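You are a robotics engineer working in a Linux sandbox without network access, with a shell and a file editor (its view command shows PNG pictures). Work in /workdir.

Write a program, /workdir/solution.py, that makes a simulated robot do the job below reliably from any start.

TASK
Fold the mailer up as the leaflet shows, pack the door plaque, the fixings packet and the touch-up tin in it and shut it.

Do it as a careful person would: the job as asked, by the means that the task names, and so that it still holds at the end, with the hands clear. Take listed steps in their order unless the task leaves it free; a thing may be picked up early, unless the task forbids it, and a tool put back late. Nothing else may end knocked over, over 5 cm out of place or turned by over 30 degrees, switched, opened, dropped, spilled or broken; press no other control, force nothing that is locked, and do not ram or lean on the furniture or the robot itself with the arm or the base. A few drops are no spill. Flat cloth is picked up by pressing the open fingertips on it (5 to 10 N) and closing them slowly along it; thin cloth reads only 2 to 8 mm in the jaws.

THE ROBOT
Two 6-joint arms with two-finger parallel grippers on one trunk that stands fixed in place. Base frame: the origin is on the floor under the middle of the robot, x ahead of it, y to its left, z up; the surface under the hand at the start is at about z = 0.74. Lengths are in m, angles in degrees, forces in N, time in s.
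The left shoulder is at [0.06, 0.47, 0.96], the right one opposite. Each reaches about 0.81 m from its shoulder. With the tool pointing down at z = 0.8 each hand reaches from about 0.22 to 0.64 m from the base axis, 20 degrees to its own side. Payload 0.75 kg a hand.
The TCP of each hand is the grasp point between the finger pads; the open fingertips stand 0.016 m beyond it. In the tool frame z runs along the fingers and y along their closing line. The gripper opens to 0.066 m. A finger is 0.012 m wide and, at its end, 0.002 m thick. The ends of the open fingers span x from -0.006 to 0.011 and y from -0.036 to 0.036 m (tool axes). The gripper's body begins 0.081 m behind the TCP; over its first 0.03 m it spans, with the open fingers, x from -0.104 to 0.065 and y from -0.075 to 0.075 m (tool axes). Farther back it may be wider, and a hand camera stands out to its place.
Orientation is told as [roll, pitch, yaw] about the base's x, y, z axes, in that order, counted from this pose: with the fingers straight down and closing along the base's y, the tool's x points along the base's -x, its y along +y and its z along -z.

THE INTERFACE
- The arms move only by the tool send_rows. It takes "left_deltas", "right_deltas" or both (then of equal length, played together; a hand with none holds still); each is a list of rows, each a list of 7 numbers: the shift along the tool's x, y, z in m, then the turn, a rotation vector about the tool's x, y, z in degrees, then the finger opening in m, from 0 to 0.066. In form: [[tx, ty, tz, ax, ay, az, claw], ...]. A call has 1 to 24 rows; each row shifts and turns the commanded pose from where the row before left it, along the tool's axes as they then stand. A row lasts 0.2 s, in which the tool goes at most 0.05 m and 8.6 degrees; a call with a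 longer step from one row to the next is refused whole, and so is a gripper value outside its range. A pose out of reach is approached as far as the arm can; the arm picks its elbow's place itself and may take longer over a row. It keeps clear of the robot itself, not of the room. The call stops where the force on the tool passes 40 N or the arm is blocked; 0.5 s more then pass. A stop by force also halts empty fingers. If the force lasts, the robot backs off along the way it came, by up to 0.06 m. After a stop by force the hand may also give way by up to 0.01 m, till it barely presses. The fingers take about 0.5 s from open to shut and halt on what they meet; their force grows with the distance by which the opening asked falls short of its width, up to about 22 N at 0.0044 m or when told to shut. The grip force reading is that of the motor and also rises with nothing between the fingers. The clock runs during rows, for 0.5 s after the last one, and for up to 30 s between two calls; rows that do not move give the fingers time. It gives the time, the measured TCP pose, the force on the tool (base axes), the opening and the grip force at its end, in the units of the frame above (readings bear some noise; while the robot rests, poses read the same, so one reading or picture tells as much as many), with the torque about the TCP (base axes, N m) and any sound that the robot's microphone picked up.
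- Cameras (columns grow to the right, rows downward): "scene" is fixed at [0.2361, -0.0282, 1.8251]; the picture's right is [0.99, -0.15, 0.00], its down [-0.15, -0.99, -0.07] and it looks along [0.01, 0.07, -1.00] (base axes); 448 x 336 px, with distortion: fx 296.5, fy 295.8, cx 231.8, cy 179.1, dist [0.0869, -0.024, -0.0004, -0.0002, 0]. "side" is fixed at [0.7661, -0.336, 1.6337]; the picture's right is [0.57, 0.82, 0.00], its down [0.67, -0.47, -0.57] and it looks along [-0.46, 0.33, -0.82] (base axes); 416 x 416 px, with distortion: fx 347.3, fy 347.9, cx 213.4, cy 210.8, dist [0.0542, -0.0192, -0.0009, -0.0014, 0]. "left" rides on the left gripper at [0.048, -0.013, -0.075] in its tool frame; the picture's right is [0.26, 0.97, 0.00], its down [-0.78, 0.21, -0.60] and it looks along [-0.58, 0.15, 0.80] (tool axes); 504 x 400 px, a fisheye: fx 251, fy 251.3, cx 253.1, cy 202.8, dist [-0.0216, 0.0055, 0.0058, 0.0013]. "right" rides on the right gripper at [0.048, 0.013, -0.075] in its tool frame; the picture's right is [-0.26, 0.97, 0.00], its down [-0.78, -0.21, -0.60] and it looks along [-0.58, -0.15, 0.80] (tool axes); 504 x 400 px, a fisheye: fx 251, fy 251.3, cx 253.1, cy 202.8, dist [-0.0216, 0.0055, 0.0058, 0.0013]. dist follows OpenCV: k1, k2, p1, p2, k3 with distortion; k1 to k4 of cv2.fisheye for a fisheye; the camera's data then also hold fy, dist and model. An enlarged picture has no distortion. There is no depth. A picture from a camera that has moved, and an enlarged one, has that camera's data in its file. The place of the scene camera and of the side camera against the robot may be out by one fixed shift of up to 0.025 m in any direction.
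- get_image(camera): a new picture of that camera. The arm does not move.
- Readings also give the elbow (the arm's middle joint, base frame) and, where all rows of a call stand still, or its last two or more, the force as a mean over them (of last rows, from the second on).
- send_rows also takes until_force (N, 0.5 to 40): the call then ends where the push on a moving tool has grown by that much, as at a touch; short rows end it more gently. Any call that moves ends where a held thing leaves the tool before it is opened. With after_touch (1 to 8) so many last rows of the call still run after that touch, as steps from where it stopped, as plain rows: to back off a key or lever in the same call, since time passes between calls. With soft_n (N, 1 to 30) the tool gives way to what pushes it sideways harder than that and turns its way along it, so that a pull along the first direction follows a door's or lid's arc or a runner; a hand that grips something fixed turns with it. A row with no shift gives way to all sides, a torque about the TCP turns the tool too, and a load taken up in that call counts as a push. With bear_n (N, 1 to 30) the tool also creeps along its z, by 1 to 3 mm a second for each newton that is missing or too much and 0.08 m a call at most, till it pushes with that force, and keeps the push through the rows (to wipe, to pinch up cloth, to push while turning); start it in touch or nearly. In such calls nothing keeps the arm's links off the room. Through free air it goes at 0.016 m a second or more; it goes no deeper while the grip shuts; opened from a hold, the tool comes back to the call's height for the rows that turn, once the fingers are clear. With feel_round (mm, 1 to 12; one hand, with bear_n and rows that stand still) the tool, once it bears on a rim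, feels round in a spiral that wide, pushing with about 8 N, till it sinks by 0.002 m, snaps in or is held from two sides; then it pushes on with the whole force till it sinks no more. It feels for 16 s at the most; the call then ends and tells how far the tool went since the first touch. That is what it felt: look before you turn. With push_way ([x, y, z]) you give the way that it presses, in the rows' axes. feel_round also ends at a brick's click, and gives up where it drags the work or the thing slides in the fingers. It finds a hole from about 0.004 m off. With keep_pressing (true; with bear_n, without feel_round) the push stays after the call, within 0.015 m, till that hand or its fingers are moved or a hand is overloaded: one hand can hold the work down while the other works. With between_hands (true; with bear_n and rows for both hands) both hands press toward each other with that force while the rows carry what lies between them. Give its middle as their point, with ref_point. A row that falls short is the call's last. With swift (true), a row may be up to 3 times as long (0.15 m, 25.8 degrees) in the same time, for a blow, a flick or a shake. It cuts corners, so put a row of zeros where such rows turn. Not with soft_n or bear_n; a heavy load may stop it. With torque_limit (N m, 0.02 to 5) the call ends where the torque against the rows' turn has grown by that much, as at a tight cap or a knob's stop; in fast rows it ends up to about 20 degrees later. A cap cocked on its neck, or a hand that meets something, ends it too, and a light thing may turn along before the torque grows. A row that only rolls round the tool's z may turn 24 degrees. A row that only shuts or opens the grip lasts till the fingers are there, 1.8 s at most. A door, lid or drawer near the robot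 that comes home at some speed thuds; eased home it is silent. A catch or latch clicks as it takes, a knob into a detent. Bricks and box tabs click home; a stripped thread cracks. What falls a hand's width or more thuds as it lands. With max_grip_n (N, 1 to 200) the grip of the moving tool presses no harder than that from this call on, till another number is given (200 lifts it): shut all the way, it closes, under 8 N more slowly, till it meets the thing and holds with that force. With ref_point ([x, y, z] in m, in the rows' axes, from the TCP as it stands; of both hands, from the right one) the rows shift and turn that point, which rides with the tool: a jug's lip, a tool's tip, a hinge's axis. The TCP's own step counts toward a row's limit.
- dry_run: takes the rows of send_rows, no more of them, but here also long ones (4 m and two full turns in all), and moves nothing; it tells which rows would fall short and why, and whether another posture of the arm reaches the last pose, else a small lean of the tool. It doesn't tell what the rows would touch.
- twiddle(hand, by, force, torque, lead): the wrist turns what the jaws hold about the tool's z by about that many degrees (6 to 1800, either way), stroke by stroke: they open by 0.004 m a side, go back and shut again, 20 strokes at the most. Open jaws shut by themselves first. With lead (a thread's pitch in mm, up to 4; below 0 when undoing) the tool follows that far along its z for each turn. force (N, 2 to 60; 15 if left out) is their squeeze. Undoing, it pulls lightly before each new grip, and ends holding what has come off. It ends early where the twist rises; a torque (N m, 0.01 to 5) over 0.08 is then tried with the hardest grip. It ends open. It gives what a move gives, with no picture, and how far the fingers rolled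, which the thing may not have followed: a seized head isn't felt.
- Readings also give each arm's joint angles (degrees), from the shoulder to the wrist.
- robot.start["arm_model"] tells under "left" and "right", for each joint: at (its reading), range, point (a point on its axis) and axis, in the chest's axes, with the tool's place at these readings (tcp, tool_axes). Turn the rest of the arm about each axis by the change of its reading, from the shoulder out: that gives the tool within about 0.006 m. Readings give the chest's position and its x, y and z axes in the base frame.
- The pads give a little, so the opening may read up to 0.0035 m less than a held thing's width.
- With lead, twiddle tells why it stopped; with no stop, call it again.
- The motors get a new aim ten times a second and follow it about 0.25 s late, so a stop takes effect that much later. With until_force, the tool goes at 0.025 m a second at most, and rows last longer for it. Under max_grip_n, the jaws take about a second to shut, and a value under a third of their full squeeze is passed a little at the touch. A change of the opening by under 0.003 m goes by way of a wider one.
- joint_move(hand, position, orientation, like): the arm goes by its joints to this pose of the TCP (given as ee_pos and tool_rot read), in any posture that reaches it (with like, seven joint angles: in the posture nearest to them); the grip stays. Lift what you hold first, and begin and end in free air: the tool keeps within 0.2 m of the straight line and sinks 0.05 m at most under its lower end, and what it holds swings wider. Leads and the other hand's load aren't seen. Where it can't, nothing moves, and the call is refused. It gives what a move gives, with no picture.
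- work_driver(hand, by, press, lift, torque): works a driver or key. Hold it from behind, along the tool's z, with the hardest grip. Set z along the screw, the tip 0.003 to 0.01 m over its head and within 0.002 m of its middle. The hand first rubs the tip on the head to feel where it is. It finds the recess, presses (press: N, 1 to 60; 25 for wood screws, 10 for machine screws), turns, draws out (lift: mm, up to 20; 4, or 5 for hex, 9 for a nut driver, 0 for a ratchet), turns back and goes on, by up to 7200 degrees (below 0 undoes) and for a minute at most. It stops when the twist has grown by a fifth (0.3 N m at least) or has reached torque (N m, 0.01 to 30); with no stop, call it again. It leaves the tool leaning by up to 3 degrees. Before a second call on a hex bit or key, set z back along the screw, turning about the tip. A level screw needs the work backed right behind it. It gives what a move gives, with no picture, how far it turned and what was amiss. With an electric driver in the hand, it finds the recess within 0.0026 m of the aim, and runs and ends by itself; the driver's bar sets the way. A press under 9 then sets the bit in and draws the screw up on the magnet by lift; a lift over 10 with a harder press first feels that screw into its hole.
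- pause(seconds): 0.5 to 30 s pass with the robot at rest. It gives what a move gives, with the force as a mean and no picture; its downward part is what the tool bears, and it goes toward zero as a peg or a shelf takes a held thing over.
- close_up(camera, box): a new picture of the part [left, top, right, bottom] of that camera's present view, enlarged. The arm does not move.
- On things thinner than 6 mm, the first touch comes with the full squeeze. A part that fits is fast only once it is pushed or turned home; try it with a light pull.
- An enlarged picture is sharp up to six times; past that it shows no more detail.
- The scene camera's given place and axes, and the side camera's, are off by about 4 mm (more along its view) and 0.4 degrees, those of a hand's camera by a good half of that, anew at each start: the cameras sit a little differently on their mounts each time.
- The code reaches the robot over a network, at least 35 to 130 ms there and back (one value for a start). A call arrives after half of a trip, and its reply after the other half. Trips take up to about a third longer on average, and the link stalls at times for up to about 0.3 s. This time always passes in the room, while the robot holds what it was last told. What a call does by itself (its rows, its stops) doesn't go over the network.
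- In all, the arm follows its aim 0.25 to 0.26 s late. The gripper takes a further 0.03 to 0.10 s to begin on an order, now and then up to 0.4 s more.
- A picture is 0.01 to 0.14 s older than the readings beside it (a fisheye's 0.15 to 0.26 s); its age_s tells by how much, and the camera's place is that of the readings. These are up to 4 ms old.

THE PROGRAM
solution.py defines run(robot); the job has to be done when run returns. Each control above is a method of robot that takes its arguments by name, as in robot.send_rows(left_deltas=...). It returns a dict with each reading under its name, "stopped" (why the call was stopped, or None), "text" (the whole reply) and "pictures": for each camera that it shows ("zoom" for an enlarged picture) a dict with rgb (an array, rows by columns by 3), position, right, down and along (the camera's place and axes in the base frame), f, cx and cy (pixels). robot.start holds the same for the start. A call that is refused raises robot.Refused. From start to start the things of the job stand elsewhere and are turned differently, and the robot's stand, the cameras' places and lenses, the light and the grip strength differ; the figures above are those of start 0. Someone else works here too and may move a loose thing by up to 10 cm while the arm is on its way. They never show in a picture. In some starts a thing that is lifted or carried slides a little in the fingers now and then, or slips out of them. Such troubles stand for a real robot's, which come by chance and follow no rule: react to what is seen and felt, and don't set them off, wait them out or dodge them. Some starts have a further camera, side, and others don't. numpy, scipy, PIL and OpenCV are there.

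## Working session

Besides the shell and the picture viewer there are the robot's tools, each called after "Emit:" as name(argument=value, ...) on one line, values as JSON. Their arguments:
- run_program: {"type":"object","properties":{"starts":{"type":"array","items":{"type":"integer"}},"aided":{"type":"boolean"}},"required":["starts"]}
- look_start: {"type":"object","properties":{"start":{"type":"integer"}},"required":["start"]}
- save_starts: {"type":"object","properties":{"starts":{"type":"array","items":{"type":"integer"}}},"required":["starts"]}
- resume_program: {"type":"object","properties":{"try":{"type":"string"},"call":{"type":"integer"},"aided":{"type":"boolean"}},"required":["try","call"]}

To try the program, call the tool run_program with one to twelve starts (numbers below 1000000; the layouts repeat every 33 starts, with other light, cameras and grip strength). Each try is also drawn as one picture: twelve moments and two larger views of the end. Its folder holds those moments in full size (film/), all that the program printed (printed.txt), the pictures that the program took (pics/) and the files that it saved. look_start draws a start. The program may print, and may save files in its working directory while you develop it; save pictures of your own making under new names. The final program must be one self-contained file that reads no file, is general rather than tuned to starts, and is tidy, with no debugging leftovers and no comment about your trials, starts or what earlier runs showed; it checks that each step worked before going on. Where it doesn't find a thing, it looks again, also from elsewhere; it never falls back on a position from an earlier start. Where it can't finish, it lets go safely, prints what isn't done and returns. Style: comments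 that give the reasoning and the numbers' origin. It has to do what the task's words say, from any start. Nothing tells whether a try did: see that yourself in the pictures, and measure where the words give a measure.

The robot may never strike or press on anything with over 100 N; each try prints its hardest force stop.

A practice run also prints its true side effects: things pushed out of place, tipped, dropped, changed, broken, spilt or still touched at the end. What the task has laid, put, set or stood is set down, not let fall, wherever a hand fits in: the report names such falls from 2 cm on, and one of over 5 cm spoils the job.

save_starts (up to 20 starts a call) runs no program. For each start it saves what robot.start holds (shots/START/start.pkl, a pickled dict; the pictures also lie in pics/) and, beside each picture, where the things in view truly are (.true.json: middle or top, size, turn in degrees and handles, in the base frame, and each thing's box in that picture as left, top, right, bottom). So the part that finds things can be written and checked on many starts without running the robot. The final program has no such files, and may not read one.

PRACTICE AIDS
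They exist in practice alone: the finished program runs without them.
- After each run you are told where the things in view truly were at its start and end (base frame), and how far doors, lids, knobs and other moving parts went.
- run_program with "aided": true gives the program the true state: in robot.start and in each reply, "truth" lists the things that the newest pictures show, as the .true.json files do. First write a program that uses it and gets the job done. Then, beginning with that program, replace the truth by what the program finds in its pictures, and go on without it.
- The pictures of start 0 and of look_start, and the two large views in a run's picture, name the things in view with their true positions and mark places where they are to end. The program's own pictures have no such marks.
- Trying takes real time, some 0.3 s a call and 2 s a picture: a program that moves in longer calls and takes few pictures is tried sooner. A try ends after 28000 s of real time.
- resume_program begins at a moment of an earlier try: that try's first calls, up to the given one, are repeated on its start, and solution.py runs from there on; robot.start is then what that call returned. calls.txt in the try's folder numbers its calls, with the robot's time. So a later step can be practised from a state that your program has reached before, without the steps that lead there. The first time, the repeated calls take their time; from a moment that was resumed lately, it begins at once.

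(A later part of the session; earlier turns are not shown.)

View /workdir/view/b.png

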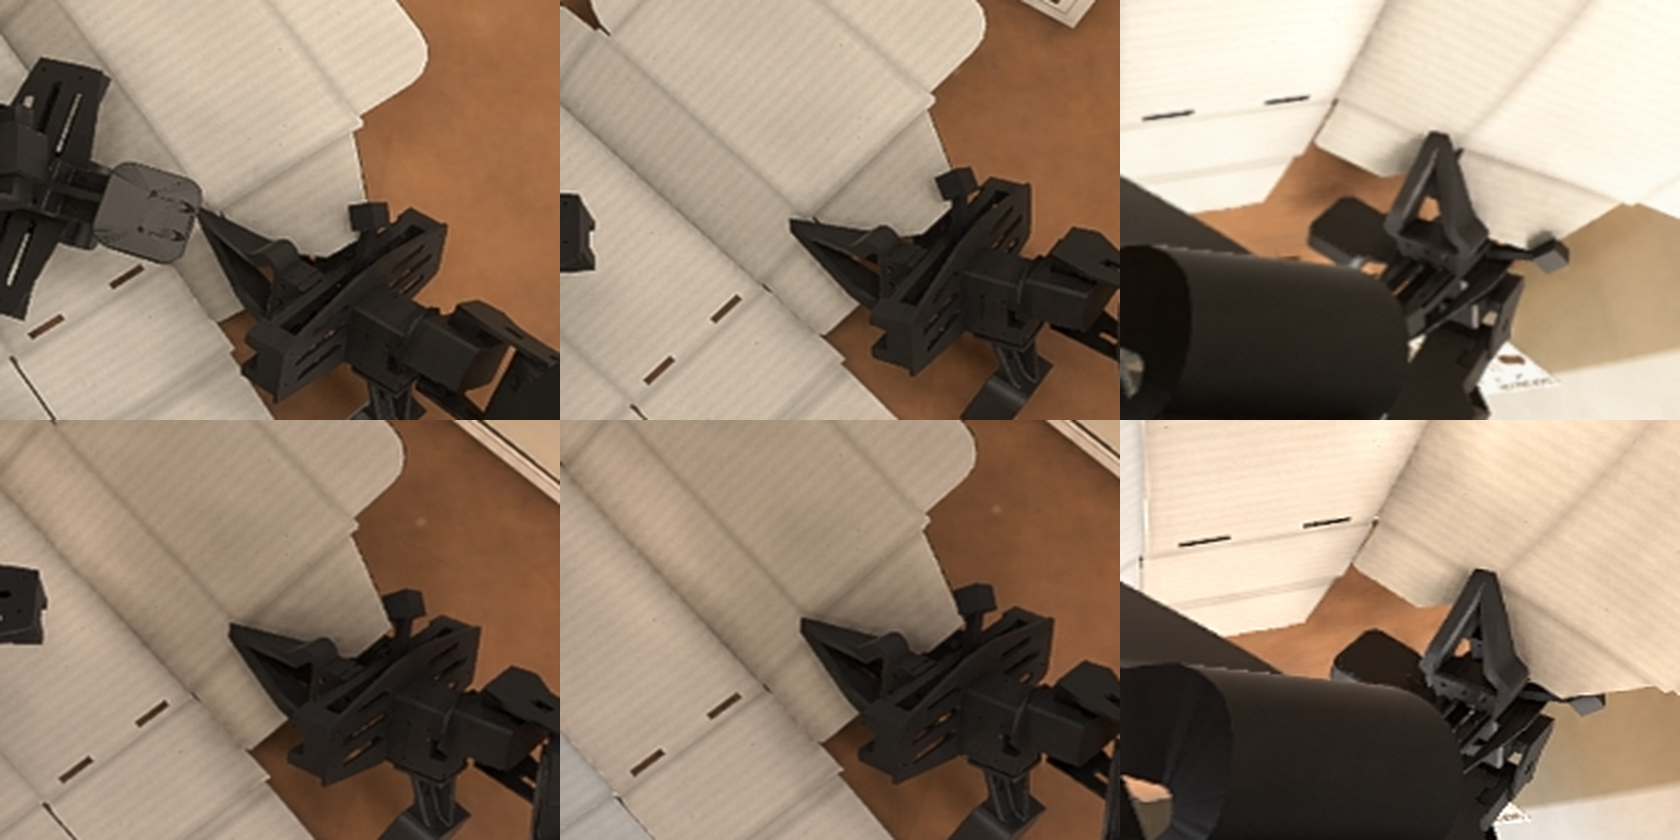

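```bash
cd /workdir; ls; wc -l src/*.py; cat /tmp/ed1.py; cat src/p5_job.py
```

```text
__pycache__
cache
chk.py
core.py
dev.py
dry.py
dry2.py
dv.py
har.py
lib0.py
old_stages.py
pics
prog.py
runs
shots
solution.py
src
stages.py
start0
tools
view
vis.py
vis2.py
   402 src/p1_base.py
   382 src/p2_sight.py
    77 src/p3_items.py
   282 src/p4_poses.py
   820 src/p5_job.py
  1963 total
def sub(f,*pairs):
    f='/workdir/src/'+f; s=open(f).read()
    for a,b in zip(pairs[::2],pairs[1::2]):
        assert s.count(a)==1,(s.count(a),a); s=s.replace(a,b)
    open(f,'w').write(s)


# ----------------------------------------------------------------------------------- the job

class Job:
    # Where the mailer is worked on (x, y, yaw in degrees). The flat blank must stay short of the leaflet
    # (x > 0.6) and the hands that come from the front must stay off the robot's stand (x < 0.2).
    FLAT_SPOT, WALL_SPOT, RIGHT_SPOT = (0.30, -0.025, -110), (0.403, 0.01, -97), (0.385, 0, -85)
    LID_SPOT, PACK_SPOT = (0.365, 0, -90), (0.372, 0, -90)
    # What the card and the low parts of the hands sweep there (x from, to, y from, to), and spots outside of it.
    WORK_AREAS = ((0.1, 0.62, -0.30, 0.27), (0.32, 0.44, -0.385, 0), (0.40, 0.52, 0, 0.385))
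    ASIDE = {"left": np.array([(0.30, 0.36)]),
             "right": np.array([(0.50, -0.36), (0.39, -0.44), (0.27, -0.38), (0.52, -0.46), (0.28, -0.47)])}

    def __init__(self, robot):
        self.robot, self.body = robot, Body(robot)
        self.arm = self.body.arm
        self.fixed = {name: (cam, np.zeros(6)) for name, cam in robot.start["pictures"].items() if name not in HANDS}
        self.place, self.angle = Place(0.33, 0, -np.pi / 2), {}
        self.locked = {}        # angle and doubt of the hinges that the folded walls hold
        self.items, self.white, self.carrying = {}, {}, None

    # ---- moving, in the mailer's frame unless another place is given

    def move(self, ways, at=None, **options):
        self.body.move({h: [(at or self.place).world(w) for w in ws] for h, ws in ways.items()}, **options)

    def travel(self, ways, at=None, **options):
        self.body.travel({h: [(at or self.place).world(w) for w in ws] for h, ws in ways.items()}, **options)

    def held_at(self, hand):
        return self.place.own(self.arm[hand].goal)

    def towards(self, spot, w, step):
        """The waypoints that carry a hand's pose w along as the mailer goes to a spot."""
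        goal = Place(*spot[:2], np.radians(spot[2]))
        ways = [p.world(w) for p in self.place.path(goal, step)]
        self.place = goal
        return [goal.own(w) for w in ways]

    def back_out(self, hand):
        """Open the fingers a little and draw them back the way they point."""
        arm = self.arm[hand]
        w = arm.goal._replace(grip=arm.opening + 0.012, push=np.zeros(3))
        self.body.move({hand: [w, None, None, w._replace(p=w.p - 0.05 * w.R[:, 2] + 0.02 * EZ)]})

    @contextmanager
    def guarded(self, hand):
        """If the hand is blocked in these moves, it backs out while the other holds on. The next look judges the rest."""
        other = HANDS[hand == "left"]
        try:
            holding = self.arm[other].goal
            yield
        except Blocked:
            self.back_out(hand)
            self.body.move({other: [holding]})

    def stand_back(self):
        """Both hands high and to the sides, where they hide nothing from the cameras above."""
        self.body.travel({h: [Way(np.array([0.27, -0.36 * s, 1.03]), turn(EZ, 35 * s) @ R_DOWN, MAX_OPEN)] for h, s in SIDE.items()})

    # ---- looking

    def hand_picture(self, hand):
        """A picture with the camera's data in the tool's frame. It is up to 0.26 s old, so the hand must have rested."""
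        if self.body.just_moved:
            time.sleep(0.3)
            self.body.just_moved = False
        return self.arm[hand].mounted(self.robot.get_image(camera=hand)["pictures"][hand])

    def picture(self, name, around=None):
        """A picture with its camera's true data; a fixed camera zooms in on the points `around`."""
        if name in HANDS:
            return self.arm[name].camera(self.hand_picture(name))
        self.body.just_moved = False
        cam, correction = self.fixed[name]
        if around is None:
            return nudged(self.robot.get_image(camera=name)["pictures"][name], correction)
        size = np.array(cam["rgb"].shape[1::-1])
        uv = project(nudged(cam, correction), around)
        half = size / 2 * np.clip(np.max(np.ptp(uv, axis=0) / size), 1 / 5, 1)
        middle = np.clip((uv.min(0) + uv.max(0)) / 2, half, size - half)
        box = [int(v) for v in (*(middle - half), *(middle + half))]
        return nudged(self.robot.close_up(camera=name, box=box)["pictures"]["zoom"], correction)

    def surroundings(self, margin):
        points = self.place.point(np.vstack(outlines(folded(self.angle))))
        return np.vstack([points + margin * d for d in (EX, -EX, EY, -EY)])

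    def view(self, name, around=None, white=None):
        doubt = (0.004, 0.0012) if name in HANDS else (0.0003, 0.0005)      # what calibration leaves, in rad and m
        return View(self.picture(name, around), self.place, self.angle, doubt, white)

    def suppose(self, changed):
        """Take these angles and the locked ones for the next fit; gives their doubts."""
        known = {**self.locked, **changed}
        self.angle = dict(self.angle, **{k: angle for k, (angle, _) in known.items()})
        return {k: doubt for k, (_, doubt) in known.items()}

    def look(self, changed=None, loose=0.005, sought=None):
        """Measure the mailer. `changed` gives the expected angle and its doubt for each hinge that has moved."""
        doubts = self.suppose(changed or {})
        views = [self.view(name, self.surroundings(0.03)) for name in ("scene", *HANDS)]
        self.place, self.angle, *_ = track(views, self.place, self.angle, doubts, loose, sought)

    def bent_to(self, changed):
        """Look, and give the angle of the first of these hinges, wherever it may stand."""
        hinge = next(iter(changed))
        self.look(changed, sought=hinge)
        return self.angle[hinge]

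    def look_widely(self, reach=0.12, degrees=28):
        """Find the mailer where nothing holds it: someone may have moved it."""
        for _ in range(2):
            view, doubts = self.view("scene", self.surroundings(reach)), self.suppose({})
            guesses = (self.place, search(view, self.place, self.angle, reach, degrees))       # shade can mislead the search
            fit = max((track([view], at, self.angle, doubts, 0.005) for at in guesses), key=lambda fit: fit.score)
            if fit.share > (0.2 if self.angle else 0.5):        # edges inside the folded mailer are faint
                self.place = fit.place
                return
            self.stand_back()
        raise Trouble("the mailer is not to be seen")

    def follow_mailer(self):
        """While no hand holds the folded mailer, make sure that it is still where it was."""
        before = self.place
        self.look_widely()
        if self.place.near(before, 0.006, 3):
            self.place = before         # all three cameras measured that, which is finer
        else:
            self.look()

    def expect(self, changed, low, high):
        angle = self.bent_to(changed)
        if not low <= angle <= high:
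            raise Trouble(f"the {next(iter(changed))} crease stands at {angle:.0f} degrees, not {low} to {high}")

    # ---- calibration

    def survey(self):
        """Find the blank, and use it as the target that tells where the hands and the cameras truly are."""
        self.stand_back()
        self.look_widely(0.19, 44)
        for _ in range(3):
            first = self.place
            if self.calibrate():
                return
            self.place = first
            self.stand_back()
            self.look_widely()
        raise Trouble("the hands' cameras could not be calibrated on the blank")

    def calibrate(self):
        before = {name: self.view(name, self.surroundings(0.04)) for name in self.fixed}
        first = blank = self.place
        sightings, pictures = {h: [] for h in HANDS}, {h: [] for h in HANDS}
        # X, Y, z, lean, its azimuth and the hand's turn: postures like those of the work, all well above the items.
        for X, Y, z, lean, azimuth, yaw in ((150, 40, 170, 0, 0, 0), (150, 110, 120, 15, 0, -35), (190, 60, 90, 35, 0, -85),
                                            (130, -10, 130, 25, -40, -60), (120, 150, 110, 20, 60, 10), (130, 60, 80, 15, 0, 30)):
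            self.move({h: [way((s * X, Y, z), leaning(lean, azimuth)[0] * [s, 1, 1], (-cos(yaw), s * sin(yaw), 0), 66)]
                       for h, s in SIDE.items()}, at=Place(0.30, 0.2 * first.origin[1], -np.pi / 2), free=True)
            for h, arm in self.arm.items():
                mounted = self.hand_picture(h)
                pictures[h].append(mounted["rgb"])
                view, about = View(arm.camera(mounted), blank, {}, (0.07, 0.015)), arm.pose.p
                found = locate_camera(view, blank, about)
                if found:
                    self.white.setdefault(h, view.white)        # for pictures that show no card
                    cam = carried(nudged(view.cam, found[0], about), blank.R.T, -blank.R.T @ blank.origin)
                    sightings[h].append(Sighting(arm.q, mounted, cam, blank.local(about) / 1000, weights(4 * found[1], 0.002, 0.0005)))
        self.look_widely()
        if not self.place.near(first, 0.004, 1.5) or min(map(len, sightings.values())) < 4:
            return False
        mounts = {}
        for h, arm in self.arm.items():     # the dark fingers stand out in the brightest of all the pictures
            x, H = locate_mount(dict(sightings[h][0].mounted, rgb=np.max(pictures[h], 0)), arm.opening)
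            mounts[h] = (x, weights(6 * H, 0.0005, 0.0003))
        self.place = fit_arms(self.arm, sightings, mounts, blank)
        for name, view in before.items():
            view.doubt = np.repeat([0.005, 0.015], 3)
            found = locate_camera(view, self.place, view.cam["position"])
            if found:
                self.fixed[name] = (self.fixed[name][0], found[0])
            elif name == "scene":
                return False
        return True

    # ---- the things to pack

    def spot_item(self, item, view, middle=(0.44, 0), reach=(0.28, 0.56), foot=0.0):
        mailer = [self.place.point(p) for p in outlines(folded(self.angle))]
        return find_item(view, item, middle, reach, mailer, foot) or (None, 0)

    def find_items(self, items):
        """Look for items all over the table, from one lookout after the other till each is plain to see."""
        best = {item: (None, 0) for item in items}
        for lookout in (None, (0.24, 0.16), (0.40, 0.28)):
            if lookout is None:
                self.stand_back()
            else:
                self.body.travel({h: [Way(np.array([lookout[0], -s * lookout[1], 1.05]), R_DOWN)] for h, s in SIDE.items()})
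            for name in ("scene", *HANDS[::-1]):
                unsure = [item for item in items if best[item][1] < 0.55]
                if unsure:
                    view = self.view(name, white=self.white.get(name))
                    for item in unsure:
                        best[item] = max(best[item], self.spot_item(item, view), key=lambda f: f[1])
            if min(score for _, score in best.values()) > 0.5:
                break
        for item, (at, _) in best.items():
            if at is None:
                raise Trouble(f"the {item.name} is not to be seen")
            self.items[item] = at

    def awkwardness(self, hand, w):
        """How badly a pose near the table suits the arm and its surroundings; 0 is easy, from 10 on unfit."""
        arm = self.arm[hand]
        q = arm.posture(w.p, w.R)
        if not arm.allows(q, 0.12) or not arm.allows(arm.solve(w.p + 0.07 * EZ, w.R, q), 0.05):
            return np.inf
        x, y, z = (w.p + GRIPPER @ w.R.T).T
        stand = np.maximum(x - 0.21, z - 0.85).min()
        leaflet = (x - 0.3 * (z - TABLE))[y > -0.25].max(initial=0) - 0.59
        elbow, wrist, roll = np.degrees(q[[2, 4, 5]])
        return (max(0, -stand) * 1000 + max(0, leaflet) * 300 + max(0, 55 - elbow) / 4 + max(0, 20 - wrist) / 2
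                + max(0, abs(roll) - 120) / 15 + abs(roll) / 200)

    def choose_grasp(self, item, at, stances):
        """The easiest turn of the item's frame and (lean, cant) of the hand, with its awkwardness."""
        turns = np.radians(np.arange(0, 360, 180 if item.length > item.width else 20))
        options = [(Place(*at.xyr[:2], at.yaw + t), stance) for t in turns for stance in stances]
        costs = [self.awkwardness(item.hand, p.world(grasp(*stance, 0, 66))) + abs(stance[0]) / 40 + abs(stance[1]) / 4 for p, stance in options]
        return (*options[int(np.argmin(costs))], min(costs))

    def holds(self, item):
        return abs(1000 * self.arm[item.hand].opening - item.width + 1.5) < 4.5

    def pick(self, item, stances):
        """Take an item and lift it 30 mm. Gives the stance, or None if none of them reaches it."""
        hand, wide = item.hand, min(item.width + 22, 66)
        for _ in range(6):
            at, stance, cost = self.choose_grasp(item, self.items[item], stances)
            if cost > 10:
                return None
            self.body.travel({hand: [self.raised(hand, TABLE + 0.12), at.world(grasp(*stance, 60, wide))]})
            seen, score = self.spot_item(item, self.view(hand, white=self.white[hand]), at.xyr[:2], (0.13, 0.13))
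            if seen is None:
                self.find_items([item])
                continue
            self.items[item] = seen
            twist = (seen.yaw - at.yaw + np.pi / 2) % np.pi - np.pi / 2 if item.length > item.width else 0
            seen = Place(*seen.xyr[:2], at.yaw + twist)
            if not seen.near(at, 0.02, 15) or score < 0.42:
                continue
            with self.guarded(hand):
                self.move({hand: [grasp(*stance, 24, wide)]}, at=seen, free=True)
                self.body.settle(hand)
                self.move({hand: [grasp(*stance, 0, wide), None]}, at=seen, step=0.008)
                if self.body.error(hand)[2] < 0.006:        # else a finger stands on the item
                    self.move({hand: [grasp(*stance, 0, 0), None, None, None, grasp(*stance, 30, 0)]}, at=seen, step=0.015)
                    if self.holds(item):
                        self.carrying = (item, stance, seen)
                        return stance
                    self.move({hand: [grasp(*stance, 4, 0), grasp(*stance, 4, wide), None]}, at=seen)
            self.move({hand: [grasp(*stance, 60, wide)]}, at=seen)
        raise Trouble(f"the {item.name} could not be picked up")

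    def raised(self, hand, z):
        goal = self.arm[hand].goal
        return Way(np.r_[goal.p[:2], max(goal.p[2], z)], goal.R)
< truncated lines 306-599 >
...lf.move({hand: down + [side_pinch(hand, 14, z=34, Y=-15, forward=19), None]})
        self.look({f"{hand} outer": (90, 3), f"{hand} top": (72, 8), f"{hand} inner": (108, 8)})

    def click_side(self, hand):
        """Pinch the rolled wall and rock it under 20 N till its tabs click into the floor's slots."""
        def pinch(grip, down=0, **options):
            return side_pinch(hand, grip, down, **{"Y": 2, "forward": 24, **options})

        clicks = self.body.clicks
        for rocked in range(12):
            if rocked % 4 == 0:     # the fingers slip down the wall as they rock, so they take it anew
                self.move({hand: ([pinch(0, 4), pinch(14), None] if rocked else [pinch(22, z=32, Y=-10), pinch(22), pinch(14)])
                           + [pinch(0), None, None, pinch(0, 10)]})
                self.look()
            if self.body.clicks == clicks:
                with suppress(Blocked):
                    self.move({hand: [pinch(0, 20, lean=7), pinch(0, 20, lean=-7), None]})
            if self.body.clicks > clicks:
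                break
        self.move({hand: [pinch(0, 4), pinch(20), None]})
        self.locked.update({"front": (88, 3.5), f"{hand} outer": (90, 0.7), f"{hand} top": (83, 3), f"{hand} inner": (98, 3),
                            f"{hand} back ear": (90, 0.5), f"{hand} front ear": (90, 0.5)})
        if self.body.clicks == clicks:      # a click between two calls is not heard; but without it the wall springs open
            self.move({hand: [pinch(30, z=100, Y=-30)]})
            self.expect({f"{hand} outer": (90, 3)}, 85, 95)
            self.move({hand: [pinch(22)]})
        self.look()

    def left_side(self):
        self.fold_ear("left", "front")
        self.straighten_front()
        self.fold_ear("left", "back")
        self.hook_side("left", [back_pinch(88, 3), back_pinch(76, pitch=7), back_pinch(70, pitch=24), None],
                       [back_pinch(76, pitch=8), back_pinch(86, 3), back_pinch(92, 16), None], 20)
        self.roll_side("left", 20)

    def hand_over(self):
        """The finished left wall becomes the handle, and the right hand lets the back wall go."""
        self.click_side("left")
        self.move({"left": [side_pinch("left", 16), side_pinch("left", 0), None, None, side_pinch("left", 0, 12)]})
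        self.move({"right": [back_pinch(90, 2), back_fork(88, depth=-8, grip=16), back_fork(86, depth=-14, grip=30),
                             back_fork(86, 160, 112, -14, 30)]})
        self.look({"back": (86, 3)})
        self.slide(self.RIGHT_SPOT)

    def slide(self, spot):
        """The left hand slides the mailer by its wall."""
        held = self.held_at("left")
        self.move({"left": [pushing(held, -EZ)]})
        self.move({"left": self.towards(spot, pushing(held, (0, 0, 0)), 0.008) + [pushing(held, -12 * EZ), None]})
        self.look(loose=0.008)

    def right_side(self):
        self.fold_ear("right", "back", via=[])
        self.fold_ear("right", "front", via=[way((200, 0, 150), *leaning(30, 10, 90), 40)])
        held = self.held_at("left")

        def tipped(degrees, down):
            return pushing(swung(held, -EY, degrees, -95 * EX), -down * EZ)

        self.hook_side("right", [tipped(0, 4), tipped(8, 2), tipped(14, 2), None], [tipped(7, 2), tipped(0, 4), tipped(0, 10), None], -28)
        self.roll_side("right", -28)
        self.click_side("right")
        self.move({"right": [side_pinch("right", 30, z=100, Y=-30, forward=24)]})
        self.spread_front()

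    def spread_front(self):
        """Lean the front wall out as far as its ears let it; friction keeps it there. That gives the tuck 7 mm more room."""
        with self.guarded("right"):
            self.move({"right": [inside_front(24, 90), inside_front(18, 50)]})
            self.move({"right": [inside_front(8), inside_front(0), inside_front(0, force=5)] + [None] * 5 + [inside_front(18)]}, step=0.005)
        self.move({"right": [inside_front(24, 100)]})
        self.locked["front"] = (83.7, 1)

    # ---- the lid's flaps

    def crease_tuck(self):
        """Twist the tuck to about 100 degrees, and pull the lid back meanwhile to make room for packing.

        It must rest at about 45 degrees: only its spring against the front wall holds the lid shut.
        """
        self.slide(self.LID_SPOT)
        for _ in range(3):
            lid, tuck = self.angle["lid"], self.angle.get("tuck", 0)
            self.travel({"right": [tuck_fork(lid, tuck, 50, off=90)]})
            with self.guarded("right"):
                self.move({"right": [tuck_fork(lid, tuck, 50), tuck_fork(lid, tuck, 18), tuck_fork(lid, tuck, lead=25), None]}, free=True)
                self.move({"right": [tuck_fork(lid + (-48 - lid) * t, tuck + (99 - tuck) * t, lead=42, load=4 * t)
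                                     for t in np.linspace(0.1, 1, 10)] + [None] * 12})
                self.move({"right": [tuck_fork(-35, 81, lead=36, load=2), tuck_fork(-22, 62, lead=20), tuck_fork(-22, 57, 30, 10),
                                     tuck_fork(-22, 57, 50)]})
            self.move({"right": [tuck_fork(-22, 57, 50, off=80)]})
            self.locked["back"] = (83.2, 0.8)       # it was pulled back as far as its ears let it go
            if self.bent_to({"tuck": (46, 7), "lid": (-20, 6)}) > 32:
                return
        raise Trouble("the tuck does not stay folded in")

    def fold_wing(self, hand):
        """Bend a wing to 166 degrees, so that it rests square to the lid and passes inside the wall."""
        def flap(ahead):        # the lid gives way to the push
            return wing_flap(hand, self.angle["lid"] + ahead)

        s = SIDE[hand]
        self.travel({hand: [way((200 * s, 20, 150), *leaning(55, 90 - 85 * s), 40), flap(0).at(100, 10, -18, 40)]})
        for _ in range(4):
            with self.guarded(hand):
                self.move({hand: [flap(0).at(85, 5, -18, 40), flap(0).at(45, 0, -18, 40)]}, free=True)
                self.move({hand: [flap(np.interp(a, [0, 40, 100], [2, 8, 3])).bent(a, 0.5)
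                                  for a in (*np.linspace(10, 120, 13), 130, 140, 150, 166)] + [None] * 10})
                self.move({hand: [flap(3).bent(a, 0) for a in (150, 135, 120, 105, 90)] + [flap(3).at(35, 10, 42, 50)]})
            self.move({hand: [flap(3).at(90, 15, 25, 50)]})
            if self.bent_to({f"{hand} wing": (93, 6), "lid": (self.angle["lid"] + 1, 4)}) > 84:
                return
        raise Trouble(f"the {hand} wing does not stay folded in")

    def right_wing(self):
        self.fold_wing("right")
        self.slide(self.PACK_SPOT)
        held = pushing(self.held_at("left"), (0, 0, 0))
        opened = held._replace(grip=0.025)
        self.move({"left": [held, opened, None, shifted(opened, 0, -35, 70), shifted(opened, -100, -35, 90)]})

    def left_wing(self):
        self.travel({"right": [way((190, -30, 150), *leaning(25, -10, 45)), shifted(inside_tip(100), 40, -45, 0)]})
        self.follow_mailer()
        self.move({"right": [shifted(inside_tip(90), 0, -30, 0), inside_tip(40), inside_tip(16)]}, free=True)
        self.move({"right": [inside_tip(6), inside_tip(6, 15), None]}, step=0.003)
        self.look()
        self.fold_wing("left")
        self.move({"right": [inside_tip(8), inside_tip(40), shifted(inside_tip(95), 0, -30, 0), shifted(inside_tip(110), 170, -45, 0)]})
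        self.look()

    # ---- shutting

    def look_at_lid(self, *guesses):
        """Fit the mailer from each guess of (lid, tuck) and keep the best: white on white, a wrong one may fit in part."""
        self.travel({h: [watching(h)] for h in HANDS})
        views = [self.view(name, self.surroundings(0.07), self.white.get(name)) for name in ("scene", *HANDS)]
        fits = []
        for lid, tuck in guesses:
            doubts = self.suppose({"lid": (lid, 6), "tuck": (tuck, 4)})
            fits.append(track(views, search(views[0], self.place, self.angle, 0.05, 8), self.angle, doubts, 0.006))
        # The shut lid's plain top fits almost any picture in part, so it counts only if it wins clearly.
        self.place, self.angle, *_ = max(fits, key=lambda fit: fit.score - 25 * (fit.angles["lid"] > 80))

    def bring_lid_forward(self):
        """Sweep the lid to 60 degrees, so that it rests at about 30. The mailer would slide or tip if it were not held."""
        lid, tuck = self.angle["lid"], self.angle["tuck"]
        first = over_lid(lid - 5, 108)
        self.travel({"left": [shifted(first, -120, 0, 80), shifted(first, -35, 0, 75)], "right": [shifted(on_wall(100), 40, 0, 0), on_wall(90)]})
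        with self.guarded("left"):
            self.move({"left": [shifted(first, 0, 0, 12)], "right": [on_wall(81)]}, free=True)
            self.body.settle(*HANDS)
            self.move({"left": [first], "right": [on_wall(71), on_wall(71, 12), None]}, step=0.004)
            self.move({"left": [over_lid(a, np.interp(a, [10, 60], [100, 104])) for a in np.linspace(lid + 2, 60, 18)] + [None] * 8})
            self.move({"left": [over_lid(a, radius) for a, radius in ((46, 106), (34, 114), (24, 130), (24, 175))]})
        self.move({"left": [shifted(over_lid(24, 170), -170, 0, 0)], "right": [on_wall(72), on_wall(88), shifted(on_wall(100), 50, 0, 0)]})
        self.look_at_lid((30, tuck + 2), (8, tuck + 2), (-15, tuck))

    def tuck_in(self):
        """Curl the tuck under one fingertip till it slips in behind the front wall, then press the lid down."""
        lid, tuck = self.angle["lid"], self.angle["tuck"]

        def pressed(least, *pose, **options):       # a lid that rests farther forward is never pushed back
            return on_tuck(max(least, lid + 6), *pose, **options)

        def hand(tip, pitch, push=(0, 0, 0)):
            return closing_hand((24, *tip), pitch, 18, push)

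        above = on_tuck(lid, tuck, 44, 0, gap=20)
        self.travel({"left": [shifted(above, -130, 0, 45), above], "right": [backstop(30, 130), backstop(30, 70)]})
        with self.guarded("left"):
            self.move({"left": [on_tuck(lid, tuck, 44, 0, gap=7)], "right": [backstop(22)]}, free=True)
            self.body.settle(*HANDS)
            # From about 45 degrees on the push turns backward, so the other hand then backs the mailer.
            self.move({"left": [on_tuck(lid + 2, tuck + 4, 44, 0.5), pressed(30, tuck + 9, 41),
                                pressed(36, max(61, tuck + 11), 35), pressed(45, max(68, tuck + 14), 28), None],
                       "right": [None, backstop(12), backstop(3), backstop(0)]})
            extra = np.zeros(3)
            for pair in (((49, 76, 24), (52, 84, 21)), ((55, 91, 19), (58, 97, 18)), ((62, 99, 18), (65, 99, 18)), ((69, 99, 18), (73, 98, 18))):
                self.move({"left": [pressed(*a, 0.8, extra=extra) for a in pair] + [None]})
                if self.body.error("left")[2] > 0.011:
                    raise Blocked("the finger has slipped off the tuck, and the hand rests on the lid")
                extra = extra - 400 * self.body.error("left") @ self.place.R       # 0.4 N for each mm that the hand is off
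            force = self.held_at("left").push
            # The hand pitches back, so that its far finger takes the lid over as the near one leaves the tuck.
            self.move({"left": [hand((-48, 67), 14, force - 2 * EZ), hand((-51, 69), 7, 0.5 * force - 5 * EZ), hand((-54, 73), 2, -7 * EZ), None]})
            if self.body.error("left")[2] > 0.008:      # pressed home like this, the lid would be creased too far to try again
                raise Blocked("the tuck stands on the front wall")
            self.move({"left": [hand((-58, 78), -5, -10 * EZ), hand((-64, 82), -12, -14 * EZ), None, None], "right": [backstop(2), backstop(10)]})
            self.body.pause(3)
            self.move({"left": [hand((-64, z), -12) for z in (84, 100)]})
        clear = closing_hand((24, -64, 200), -12, 30, (0, 0, 0))
        self.move({"left": [clear, shifted(clear, -150, 0, 0)], "right": [backstop(22, 60), backstop(30, 140)]})
        self.look_at_lid((98, 80), (57, 10), (55, 48), (32, 54))

    def shut_lid(self):
        self.look_at_lid((self.angle["lid"], self.angle["tuck"]))
        for _ in range(6):
            if self.angle["lid"] < 20:
                self.bring_lid_forward()
            else:
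                self.tuck_in()
            if self.angle["lid"] > 88:
                return
        raise Trouble("the lid does not stay shut")

    def square_up(self):
        """Press the front and back wall upright, 6 mm each. Friction on the ears keeps them so, and the tuck sits tighter."""
        self.travel({"left": [before_front(18, 130)], "right": [backstop(30, 130), backstop(30, 70)]})
        with suppress(Blocked):
            self.move({"left": [before_front(16)], "right": [backstop(16)]}, free=True)
            self.body.settle(*HANDS)
            self.move({"left": [before_front(0), before_front(-6, force=6)] + [None] * 8,
                       "right": [backstop(0), backstop(-6, force=6)]}, step=0.004)
        self.move({"left": [before_front(-3), before_front(14), before_front(18, 130)], "right": [backstop(-3), backstop(14), backstop(30, 140)]})
        self.locked.update({"front": (88, 2), "back": (89, 2)})
        self.look_at_lid((92, 87), (57, 10), (55, 48), (32, 54))
        if self.angle["lid"] < 80:      # the shut lid's angle is measured to about 5 degrees only
            self.shut_lid()

    def give_up(self):
        """Put back what is carried, and take both hands out of the mailer the way their fingers point."""
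        for arm in self.arm.values():
            arm.resync()
        if self.carrying and self.holds(self.carrying[0]):
            item, stance, at = self.carrying
            self.body.travel({item.hand: [at.world(grasp(*stance, 90, 0))]}, straight=True)
            self.set_down(item, stance, at, 0, 70)
        for hand in HANDS:
            self.back_out(hand)
        self.stand_back()


STEPS = (("finding the blank", "survey"),
         ("making room", "clear_table drag_blank"),
         ("raising the front and back walls", "pry_wing lift_back pinch_back carry_forward crease_front raise_front"),
         ("folding the ears and side walls", "left_side hand_over right_side"),
         ("folding the lid's flaps", "crease_tuck right_wing left_wing"),
         ("packing", "pack_items"),
         ("shutting the lid", "shut_lid square_up stand_back"))


def run(robot):
    job = Job(robot)
    for i, (_, steps) in enumerate(STEPS):
        try:
            for step in steps.split():
                getattr(job, step)()
        except (Trouble, robot.Refused) as why:
            print(f"Stopped because {why}. Not done: {'; '.join(what for what, _ in STEPS[i:])}.")
            try:
                job.give_up()
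            except (Trouble, robot.Refused) as why:
                print(f"The hands could not be drawn clear: {why}.")
            return
    print("The mailer is folded, packed and shut.")
```

```bash
cd /workdir; sed -n 305,600p src/p5_job.py
```

```text
            if self.holds(item):
                self.set_down(item, stance, at, 0, 70)
                self.items[item] = at
                return
            self.find_items([item])
        raise Trouble(f"the {item.name} could not be set aside")

    def clear_table(self):
        self.find_items(ITEMS)
        moved = [self.set_aside(item) for item in ITEMS if self.in_the_way(item)]
        if moved:
            self.body.travel({h: [self.raised(h, TABLE + 0.15)] for h in HANDS})
        self.body.travel({h: [self.place.world(drag_tip(h, 0, 130))] for h in HANDS})

    def pack(self, item):
        hand, s, foot = item.hand, SIDE[item.hand], item.berth[2]

        def berth():
            return Place(*self.place.point(item.berth)[:2], self.place.yaw + np.radians(item.berth_turn))

        def beside(X, Y, z, grip=0):
            return shifted(self.place.own(berth().world(grasp(*stance, z, grip))), s * X, Y, 0)

        for _ in range(5):
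            stance = self.pick(item, [(item.lean, 0)])
            if stance is None:
                self.set_aside(item)
                continue
            # It is carried low, and only lifted over the 68 mm wall at the last moment, well in front of the wing.
            self.travel({hand: [beside(230, -25, 30)]}, straight=True)
            self.follow_mailer()
            if self.holds(item):
                self.move({hand: [beside(185, -25, 82), beside(30, -25, 82), beside(0, 0, 76)]}, free=True)
                self.body.settle(hand)
            if self.holds(item):
                self.set_down(item, stance, berth(), foot, 76 - foot)
                self.move({hand: [beside(20, -25, 90, item.width + 7), beside(200, -25, 100, 66)]})
                del self.items[item]
                self.look()
                return
            self.move({hand: [beside(230, -25, 100, 66)]})
            self.find_items([item])
            if np.all(np.abs(self.place.local(self.items[item].origin)[:2]) < (80, 48)):        # it slipped into the mailer
                del self.items[item]
                return
        raise Trouble(f"the {item.name} keeps slipping out of the fingers")

    def pack_items(self):
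        for item in ITEMS:
            self.pack(item)

    # ---- the flat blank and its back wall

    def drag_blank(self):
        """Slide the blank to its spot under two fingertips; they grip better than the table does."""
        goal = Place(*self.FLAT_SPOT[:2], np.radians(self.FLAT_SPOT[2]))
        for _ in range(9):
            if self.place.near(goal, 0.01, 3):
                return
            start = self.place
            end = Place(*(goal.xyr + np.clip((goal.xyr - start.xyr) * [0.07, 0.07, 0.2], -0.1, 0.1)))       # the blank trails a little
            end = Place(*end.xyr[:2], np.clip(end.yaw, start.yaw - 0.85, start.yaw + 0.85))      # a wider turn ends too near the robot's body
            Y = {h: np.clip(40 * (start.origin[0] < 0.34) - 110 * s * np.tan((start.yaw + end.yaw + np.pi) / 2), -38, 40)
                 for h, s in SIDE.items()}
            self.move({h: [drag_tip(h, Y[h], 70), drag_tip(h, Y[h], 25)] for h in HANDS}, free=True)
            self.look_widely()
            if not self.place.near(start, 0.008, 4):
                continue
            # The finger with the shorter way presses less, or it would pin the blank and the other would slip.
            far = {h: np.linalg.norm(end.point(drag_tip(h, Y[h], 3).p) - start.point(drag_tip(h, Y[h], 3).p)) for h in HANDS}
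            pressed = {h: drag_tip(h, Y[h], 3, 1 + 10 * far[h] / max(far.values())) for h in HANDS}
            self.move({h: [drag_tip(h, Y[h], 12), drag_tip(h, Y[h], 3), pressed[h]] for h in HANDS}, step=0.005)
            with suppress(Blocked):
                self.body.move({h: [p.world(pressed[h]) for p in start.path(end, 0.006)] + [None] for h in HANDS})
            self.place = goal
            self.body.move({h: [self.raised(h, self.arm[h].goal.p[2] + z) for z in (0, 0.009, 0.057)] for h in HANDS}, step=0.015)
            self.look_widely()
        raise Trouble("the blank does not slide to its spot")

    def pry_wing(self):
        """No finger fits under flat card. Lift the light right wing by friction on its edge, till its crease keeps a gap."""
        self.move({"left": [lid_tip(60), lid_tip(30)], "right": [wing_end(0, 9, z=60), wing_end(0, 9, z=30)]}, free=True)
        self.look()
        self.move({"left": [lid_tip(14)], "right": [wing_end(0, 9, z=12)]}, free=True)
        self.body.settle(*HANDS)
        self.move({"left": [lid_tip(6), lid_tip(6, 14), None]}, step=0.003)
        for _ in range(5):
            self.move({"right": [wing_end(0, 9, z=4), wing_end(0, 8, z=0), wing_end(0, 8, up=-3, z=0), None]}, step=0.004)
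            self.move({"right": [wing_end(0, -2, 9, -3, z=0), None]}, step=0.004)
            self.move({"right": [wing_end(a, -2, 9, a / 14) for a in (0, 7, 14, 21, 27)]})
            self.move({"right": [wing_end(a, -2, a / 4, a / 28) for a in (21, 15)] + [wing_end(12, 12)]})
            if self.bent_to({"right wing": (9, 5)}) > 6:
                return
        raise Trouble("the wing does not come off the table")

    def lift_back(self):
        """Slip a finger under the wing and lift the lid and the back wall, far enough for the hand to fork the wall."""
        def under(a, most=0):
            return wing_edge(a, -deep, 38, depth=-3, up=moment(0.4, a, most) / 145)

        self.move({"left": [lid_tip(6), lid_tip(30), floor_tip(30), floor_tip(12)],
                   "right": [wing_end(12, 14, z=35), wing_edge(0, 14, 25, z=30), wing_edge(0, 12, 35, z=20)]}, free=True)
        self.body.settle("left")
        self.move({"left": [floor_tip(6), floor_tip(6, 14), None]}, step=0.003)
        for deep in (9, 11, 13, 15):        # the finger is steep, so the edge holds on it only while it presses
            self.move({"right": [wing_edge(0, 14, 35, z=20), wing_edge(0, 12, 35, z=10)]}, free=True)
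            self.body.settle("right")
            self.move({"right": [wing_edge(0, 9, 35, z=1), wing_edge(0, 9, 35, -3, z=1), None, wing_edge(0, -deep, 35, -2, z=1), None]}, step=0.006)
            self.move({"right": [under(a) for a in range(4, 71, 4)] + [None] * 10})
            self.move({"right": [under(a, 70) for a in range(66, 33, -4)] + [wing_edge(33, 25, 38, depth=-8), wing_edge(36, 50, 34)]})
            if self.bent_to({"back": (23, 7), "lid": (2, 5), "right wing": (10, 5)}) > 16:
                return
            self.move({"right": [wing_edge(18, 35, 35)]})
        raise Trouble("the back wall does not come off the table")

    def pinch_back(self):
        rest = self.angle["back"]
        self.travel({"right": [way((190, 140, 130), leaning(20, 30)[0], -EX, 36), back_fork(rest, 165, 95, 30)]})
        self.move({"right": [back_fork(rest, 125, 80, -6), back_fork(rest, 112, 76, -9)]}, free=True)
        self.body.settle("right")
        self.move({"right": [back_fork(rest, 76, 57, -9), None]}, step=0.008)
        self.move({"right": [back_fork(a, load=1) for a in np.linspace(rest, 62, 11)[1:]]
                   + [back_fork(62, grip=g, load=1) for g in (30, 24, 18, 12, 6)]
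                   + [shut(back_fork(62, grip=3, load=1)), None, None, back_pinch(58)]})
        self.expect({"back": (57, 4), "lid": (-5, 9), "right wing": (4, 7)}, 44, 72)
        if self.arm["right"].opening < 0.001:
            raise Trouble("the fingers missed the back wall")

    # ---- the front wall

    def carry_forward(self):
        """With the lid up the mailer fits farther out, where a hand has room in front of it."""
        self.move({"left": [floor_tip(6), floor_tip(50), way((-30, 0, 90), *leaning(29, 186, 35))]})
        self.move({"right": self.towards(self.WALL_SPOT, shifted(back_pinch(58), 0, 0, 3), 0.012) + [back_pinch(61, 3), None]})
        self.look({"back": (61, 4)}, loose=0.008)

    def crease_front(self):
        """Pin the front wall and tip the floor up against it, so that the wall then stands off the table."""
        def tipped(pitch):
            return back_pinch(np.interp(pitch, [0, 25, 60], [61, 66, 96]), pitch=pitch)

        self.move({"left": [front_tip(60), front_tip(30), front_tip(14)]}, free=True)
        self.move({"left": [front_tip(7), front_tip(7, 14), None]}, step=0.003)
        self.move({"right": [pushing(tipped(a), np.array([0, -sin(a), cos(a)]) * moment(WALL, a) / 130) for a in range(4, 61, 4)] + [None] * 8})
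        self.move({"left": [front_tip(7), front_tip(30), way((-70, -100, 100), *leaning(29, 186, 35))],
                   "right": [back_pinch(90, pitch=54)]}, step=0.015)
        self.move({"right": [tipped(a) for a in range(50, -1, -5)] + [back_pinch(62, 4), back_pinch(62, 8), None]})
        self.expect({"front": (30, 8), "back": (62, 4)}, 18, 50)

    def raise_front(self):
        """Bend the front wall to 150 degrees so that it rests upright, and raise the back wall meanwhile."""
        def raised(a):
            return pushing(back_pinch(a), 0.6 * back_fork(a, load=1).push - 10 * EZ)

        rest = self.angle["front"]
        behind = front_finger(rest)
        self.move({"left": [shifted(behind, 0, -10, 60), shifted(behind, 0, -10, 0)]}, free=True)
        self.body.settle("left")
        held = self.arm["right"].pose.p
        self.move({"left": [front_finger(a) for a in np.linspace(rest, 134, 18)]})
        # The push slides the mailer some millimetres, and the holding hand with it.
        slid = Place(*self.place.point((self.arm["right"].pose.p - held) @ self.place.R * 1000 * EY)[:2], self.place.yaw)
        for a in (142, 147):        # the ears meet the flat side walls here and give way only slowly
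            with suppress(Blocked):
                self.move({"left": [front_finger(a)] + [None] * 7}, at=slid)
        self.body.pause(2)
        self.move({"left": [front_finger(a, 153) for a in (146, 138, 130)]}, at=slid)
        self.move({"right": [raised(a) for a in np.linspace(68, 92, 6)] + [back_pinch(92, 14)] + [None] * 5})
        self.move({"left": [front_finger(a, 153) for a in np.linspace(122, 92, 5)]})
        self.leave_front(88)
        self.expect({"front": (86, 4), "back": (88, 5), "left front ear": (-13, 4), "right front ear": (-13, 4)}, 65, 110)
        if self.angle["back"] < 84:     # the mailer slid away under the push
            self.move({"right": [back_pinch(92, 14), None]})
            self.look({"back": (87, 4)})
        self.angle["front"] = 85.5      # edge on, the wall is measured less finely than its crease follows from the bend

    def leave_front(self, front):
        free = front_finger(front, 153, gap=9)
        self.move({"left": [free, shifted(free, -20, 0, 50)]})
        self.travel({"left": [OVER_CORNER, ear_flap("left", "front", 86).at(100, 50, -10, 40)]})

    def straighten_front(self):
        """Folding the ear bends its wall outward. Below 83 degrees the ear then stands too high for the tabs to click."""
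        for _ in range(4):
            rest = self.angle["front"]
            if rest > 84.5:
                return
            free = front_finger(min(rest, 82), 153, gap=9)
            self.travel({"left": [OVER_CORNER, shifted(free, -20, 0, 50)]})
            with self.guarded("left"):
                self.move({"left": [shifted(free, 0, 0, 25), free]}, free=True)
                self.move({"left": [front_finger(a, 153) for a in (88, 94, 99)] + [None] * 10})     # till the ear meets the floor
            self.leave_front(84)
            self.look({"front": (85.5, 4), "left front ear": (self.angle["left front ear"], 3)})

    # ---- ears and side walls

    def fold_ear(self, hand, wall, via=None):
        """Bend an ear to 156 degrees, so that it rests square to its wall."""
        name, most = f"{hand} {wall} ear", 156
        for again in range(4):
            if again:
                self.put_back(hand)
            # The front ears met the floor when their wall was bent over, and stand up to 20 degrees outward.
            flap, start = ear_flap(hand, wall, self.angle[wall]), -18 if wall == "front" else 0
            behind = 49 * sin(start) - 18
            if via is not None:
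                self.travel({hand: via + [flap.at(100, 50, -10, 40)]})
            with self.guarded(hand):
                self.move({hand: [flap.at(95, 40, -10, 40), flap.at(70, 15, behind - 2, 40), flap.at(40, flap.climb(start), behind, 40)]})
                self.body.settle(hand)
                self.move({hand: [flap.bent(a) for a in (*np.linspace(start - 5, 40, 10), 50, 60, 70, 80, 88)]})
                if flap.free_wall:
                    if np.linalg.norm(self.body.error(hand)) > 0.009:
                        raise Blocked("the ear has caught on the floor")
                    self.look({name: (86, 6)})      # far from the holding hand, this push turns the mailer by some degrees
                self.move({hand: [flap.bent(a) for a in (*range(96, 127, 6), 134, 142, 150, most)] + [None] * 2})
                self.body.pause(2)
                self.move({hand: [flap.bent(a, 0) for a in (150, 138, 126, 114, 102, 90)] + [flap.at(35, 15, 39, 50)]})
            self.move({hand: [flap.at(80, 45, 20, 50)]})
            if self.bent_to({name: (88, 8), **({wall: (82, 4)} if flap.free_wall else {})}) > 82:
                return
            via, most = None, most + 3 * (self.angle[name] > 72)
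        raise Trouble(f"the {name} does not stay folded in")

    def put_back(self, hand):
        """After a stroke of this hand has failed, the other takes the mailer back to where that stroke has room."""
        if hand == "right":
            return self.slide(self.RIGHT_SPOT)
        x, y, yaw = self.WALL_SPOT
        self.move({"right": [back_pinch(84, 2)]})
        self.move({"right": self.towards((x - 0.012, y, yaw), back_pinch(84, 2), 0.008) + [back_pinch(92, 14), None]})
        self.look({"back": (88, 4)}, loose=0.008)

    def hook_side(self, hand, lift, lower, Y):
        """The other hand lifts the mailer, a finger goes under the side wall, and the mailer is set down again."""
        def finger(X, z, lean=46):
            return side_finger(hand, X, z, lean, 0, Y)

        other = HANDS[hand == "left"]
        for z in (9, 13, 7):        # the lifted edge is about 24 mm above the table
            with suppress(Blocked):     # a brush with the table is enough for a stop
                self.move({other: lift, hand: [finger(230, 110, 40), finger(245, 50, 44), finger(243, z + 3), None]}, free=True)
                self.move({hand: [finger(220, z), None]}, step=0.008)
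            with suppress(Blocked):
                self.move({other: lower, hand: [finger(218, z + 2), side_push(hand, 14, 8, 46, 0, Y), None, None]})
            if 5 <= self.bent_to({f"{hand} outer": (11, 5), f"{hand} top": (6, 3), f"{hand} inner": (6, 3)}) <= 30:
                return
            self.move({hand: [finger(250, 45)]})
        raise Trouble(f"the finger does not get under the {hand} side wall")

    def roll_side(self, hand, Y):
        """Raise the outer wall and roll the inner wall over the ears, all in one sweep of one finger."""
        rise = zip((22, 30, 38, 46, 54, 62, 69, 75, 81, 86, 90), (10, 14, 18, 24, 30, 38, 46, 55, 65, 76, 90),
                   (46, 46, 46, 46, 46, 46, 45, 42, 38, 32, 28), (0, 0, 0, 0, 10, 25, 40, 50, 52, 52, 50),
                   (*np.linspace(Y, -27, 8), -25, -24, -22), (0, 0, 0, 0, 0, 1, 3, 6, 9, 13, 15))
        over = [side_roll(hand, *a) for a in ((105, 35, 22), (120, 37, 16), (135, 39, 10))]
        down = [side_roll(hand, *a) for a in ((147, 39, 6), (158, 38, 3), (168, 36, 0))]
        self.move({hand: [side_push(hand, *a) for a in rise] + over + [None]})
        self.move({hand: down + [side_pinch(hand, 14, z=34, Y=-15, forward=19), None]})
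        self.look({f"{hand} outer": (90, 3), f"{hand} top": (72, 8), f"{hand} inner": (108, 8)})

    def click_side(self, hand):
        """Pinch the rolled wall and rock it under 20 N till its tabs click into the floor's slots."""
        def pinch(grip, down=0, **options):
            return side_pinch(hand, grip, down, **{"Y": 2, "forward": 24, **options})

        clicks = self.body.clicks
        for rocked in range(12):
            if rocked % 4 == 0:     # the fingers slip down the wall as they rock, so they take it anew
                self.move({hand: ([pinch(0, 4), pinch(14), None] if rocked else [pinch(22, z=32, Y=-10), pinch(22), pinch(14)])
                           + [pinch(0), None, None, pinch(0, 10)]})
                self.look()
            if self.body.clicks == clicks:
                with suppress(Blocked):
                    self.move({hand: [pinch(0, 20, lean=7), pinch(0, 20, lean=-7), None]})
            if self.body.clicks > clicks:
                break
        self.move({hand: [pinch(0, 4), pinch(20), None]})
        self.locked.update({"front": (88, 3.5), f"{hand} outer": (90, 0.7), f"{hand} top": (83, 3), f"{hand} inner": (98, 3),
                            f"{hand} back ear": (90, 0.5), f"{hand} front ear": (90, 0.5)})
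        if self.body.clicks == clicks:      # a click between two calls is not heard; but without it the wall springs open
            self.move({hand: [pinch(30, z=100, Y=-30)]})
            self.expect({f"{hand} outer": (90, 3)}, 85, 95)
            self.move({hand: [pinch(22)]})
        self.look()

    def left_side(self):
        self.fold_ear("left", "front")
        self.straighten_front()
        self.fold_ear("left", "back")
        self.hook_side("left", [back_pinch(88, 3), back_pinch(76, pitch=7), back_pinch(70, pitch=24), None],
                       [back_pinch(76, pitch=8), back_pinch(86, 3), back_pinch(92, 16), None], 20)
        self.roll_side("left", 20)

    def hand_over(self):
```

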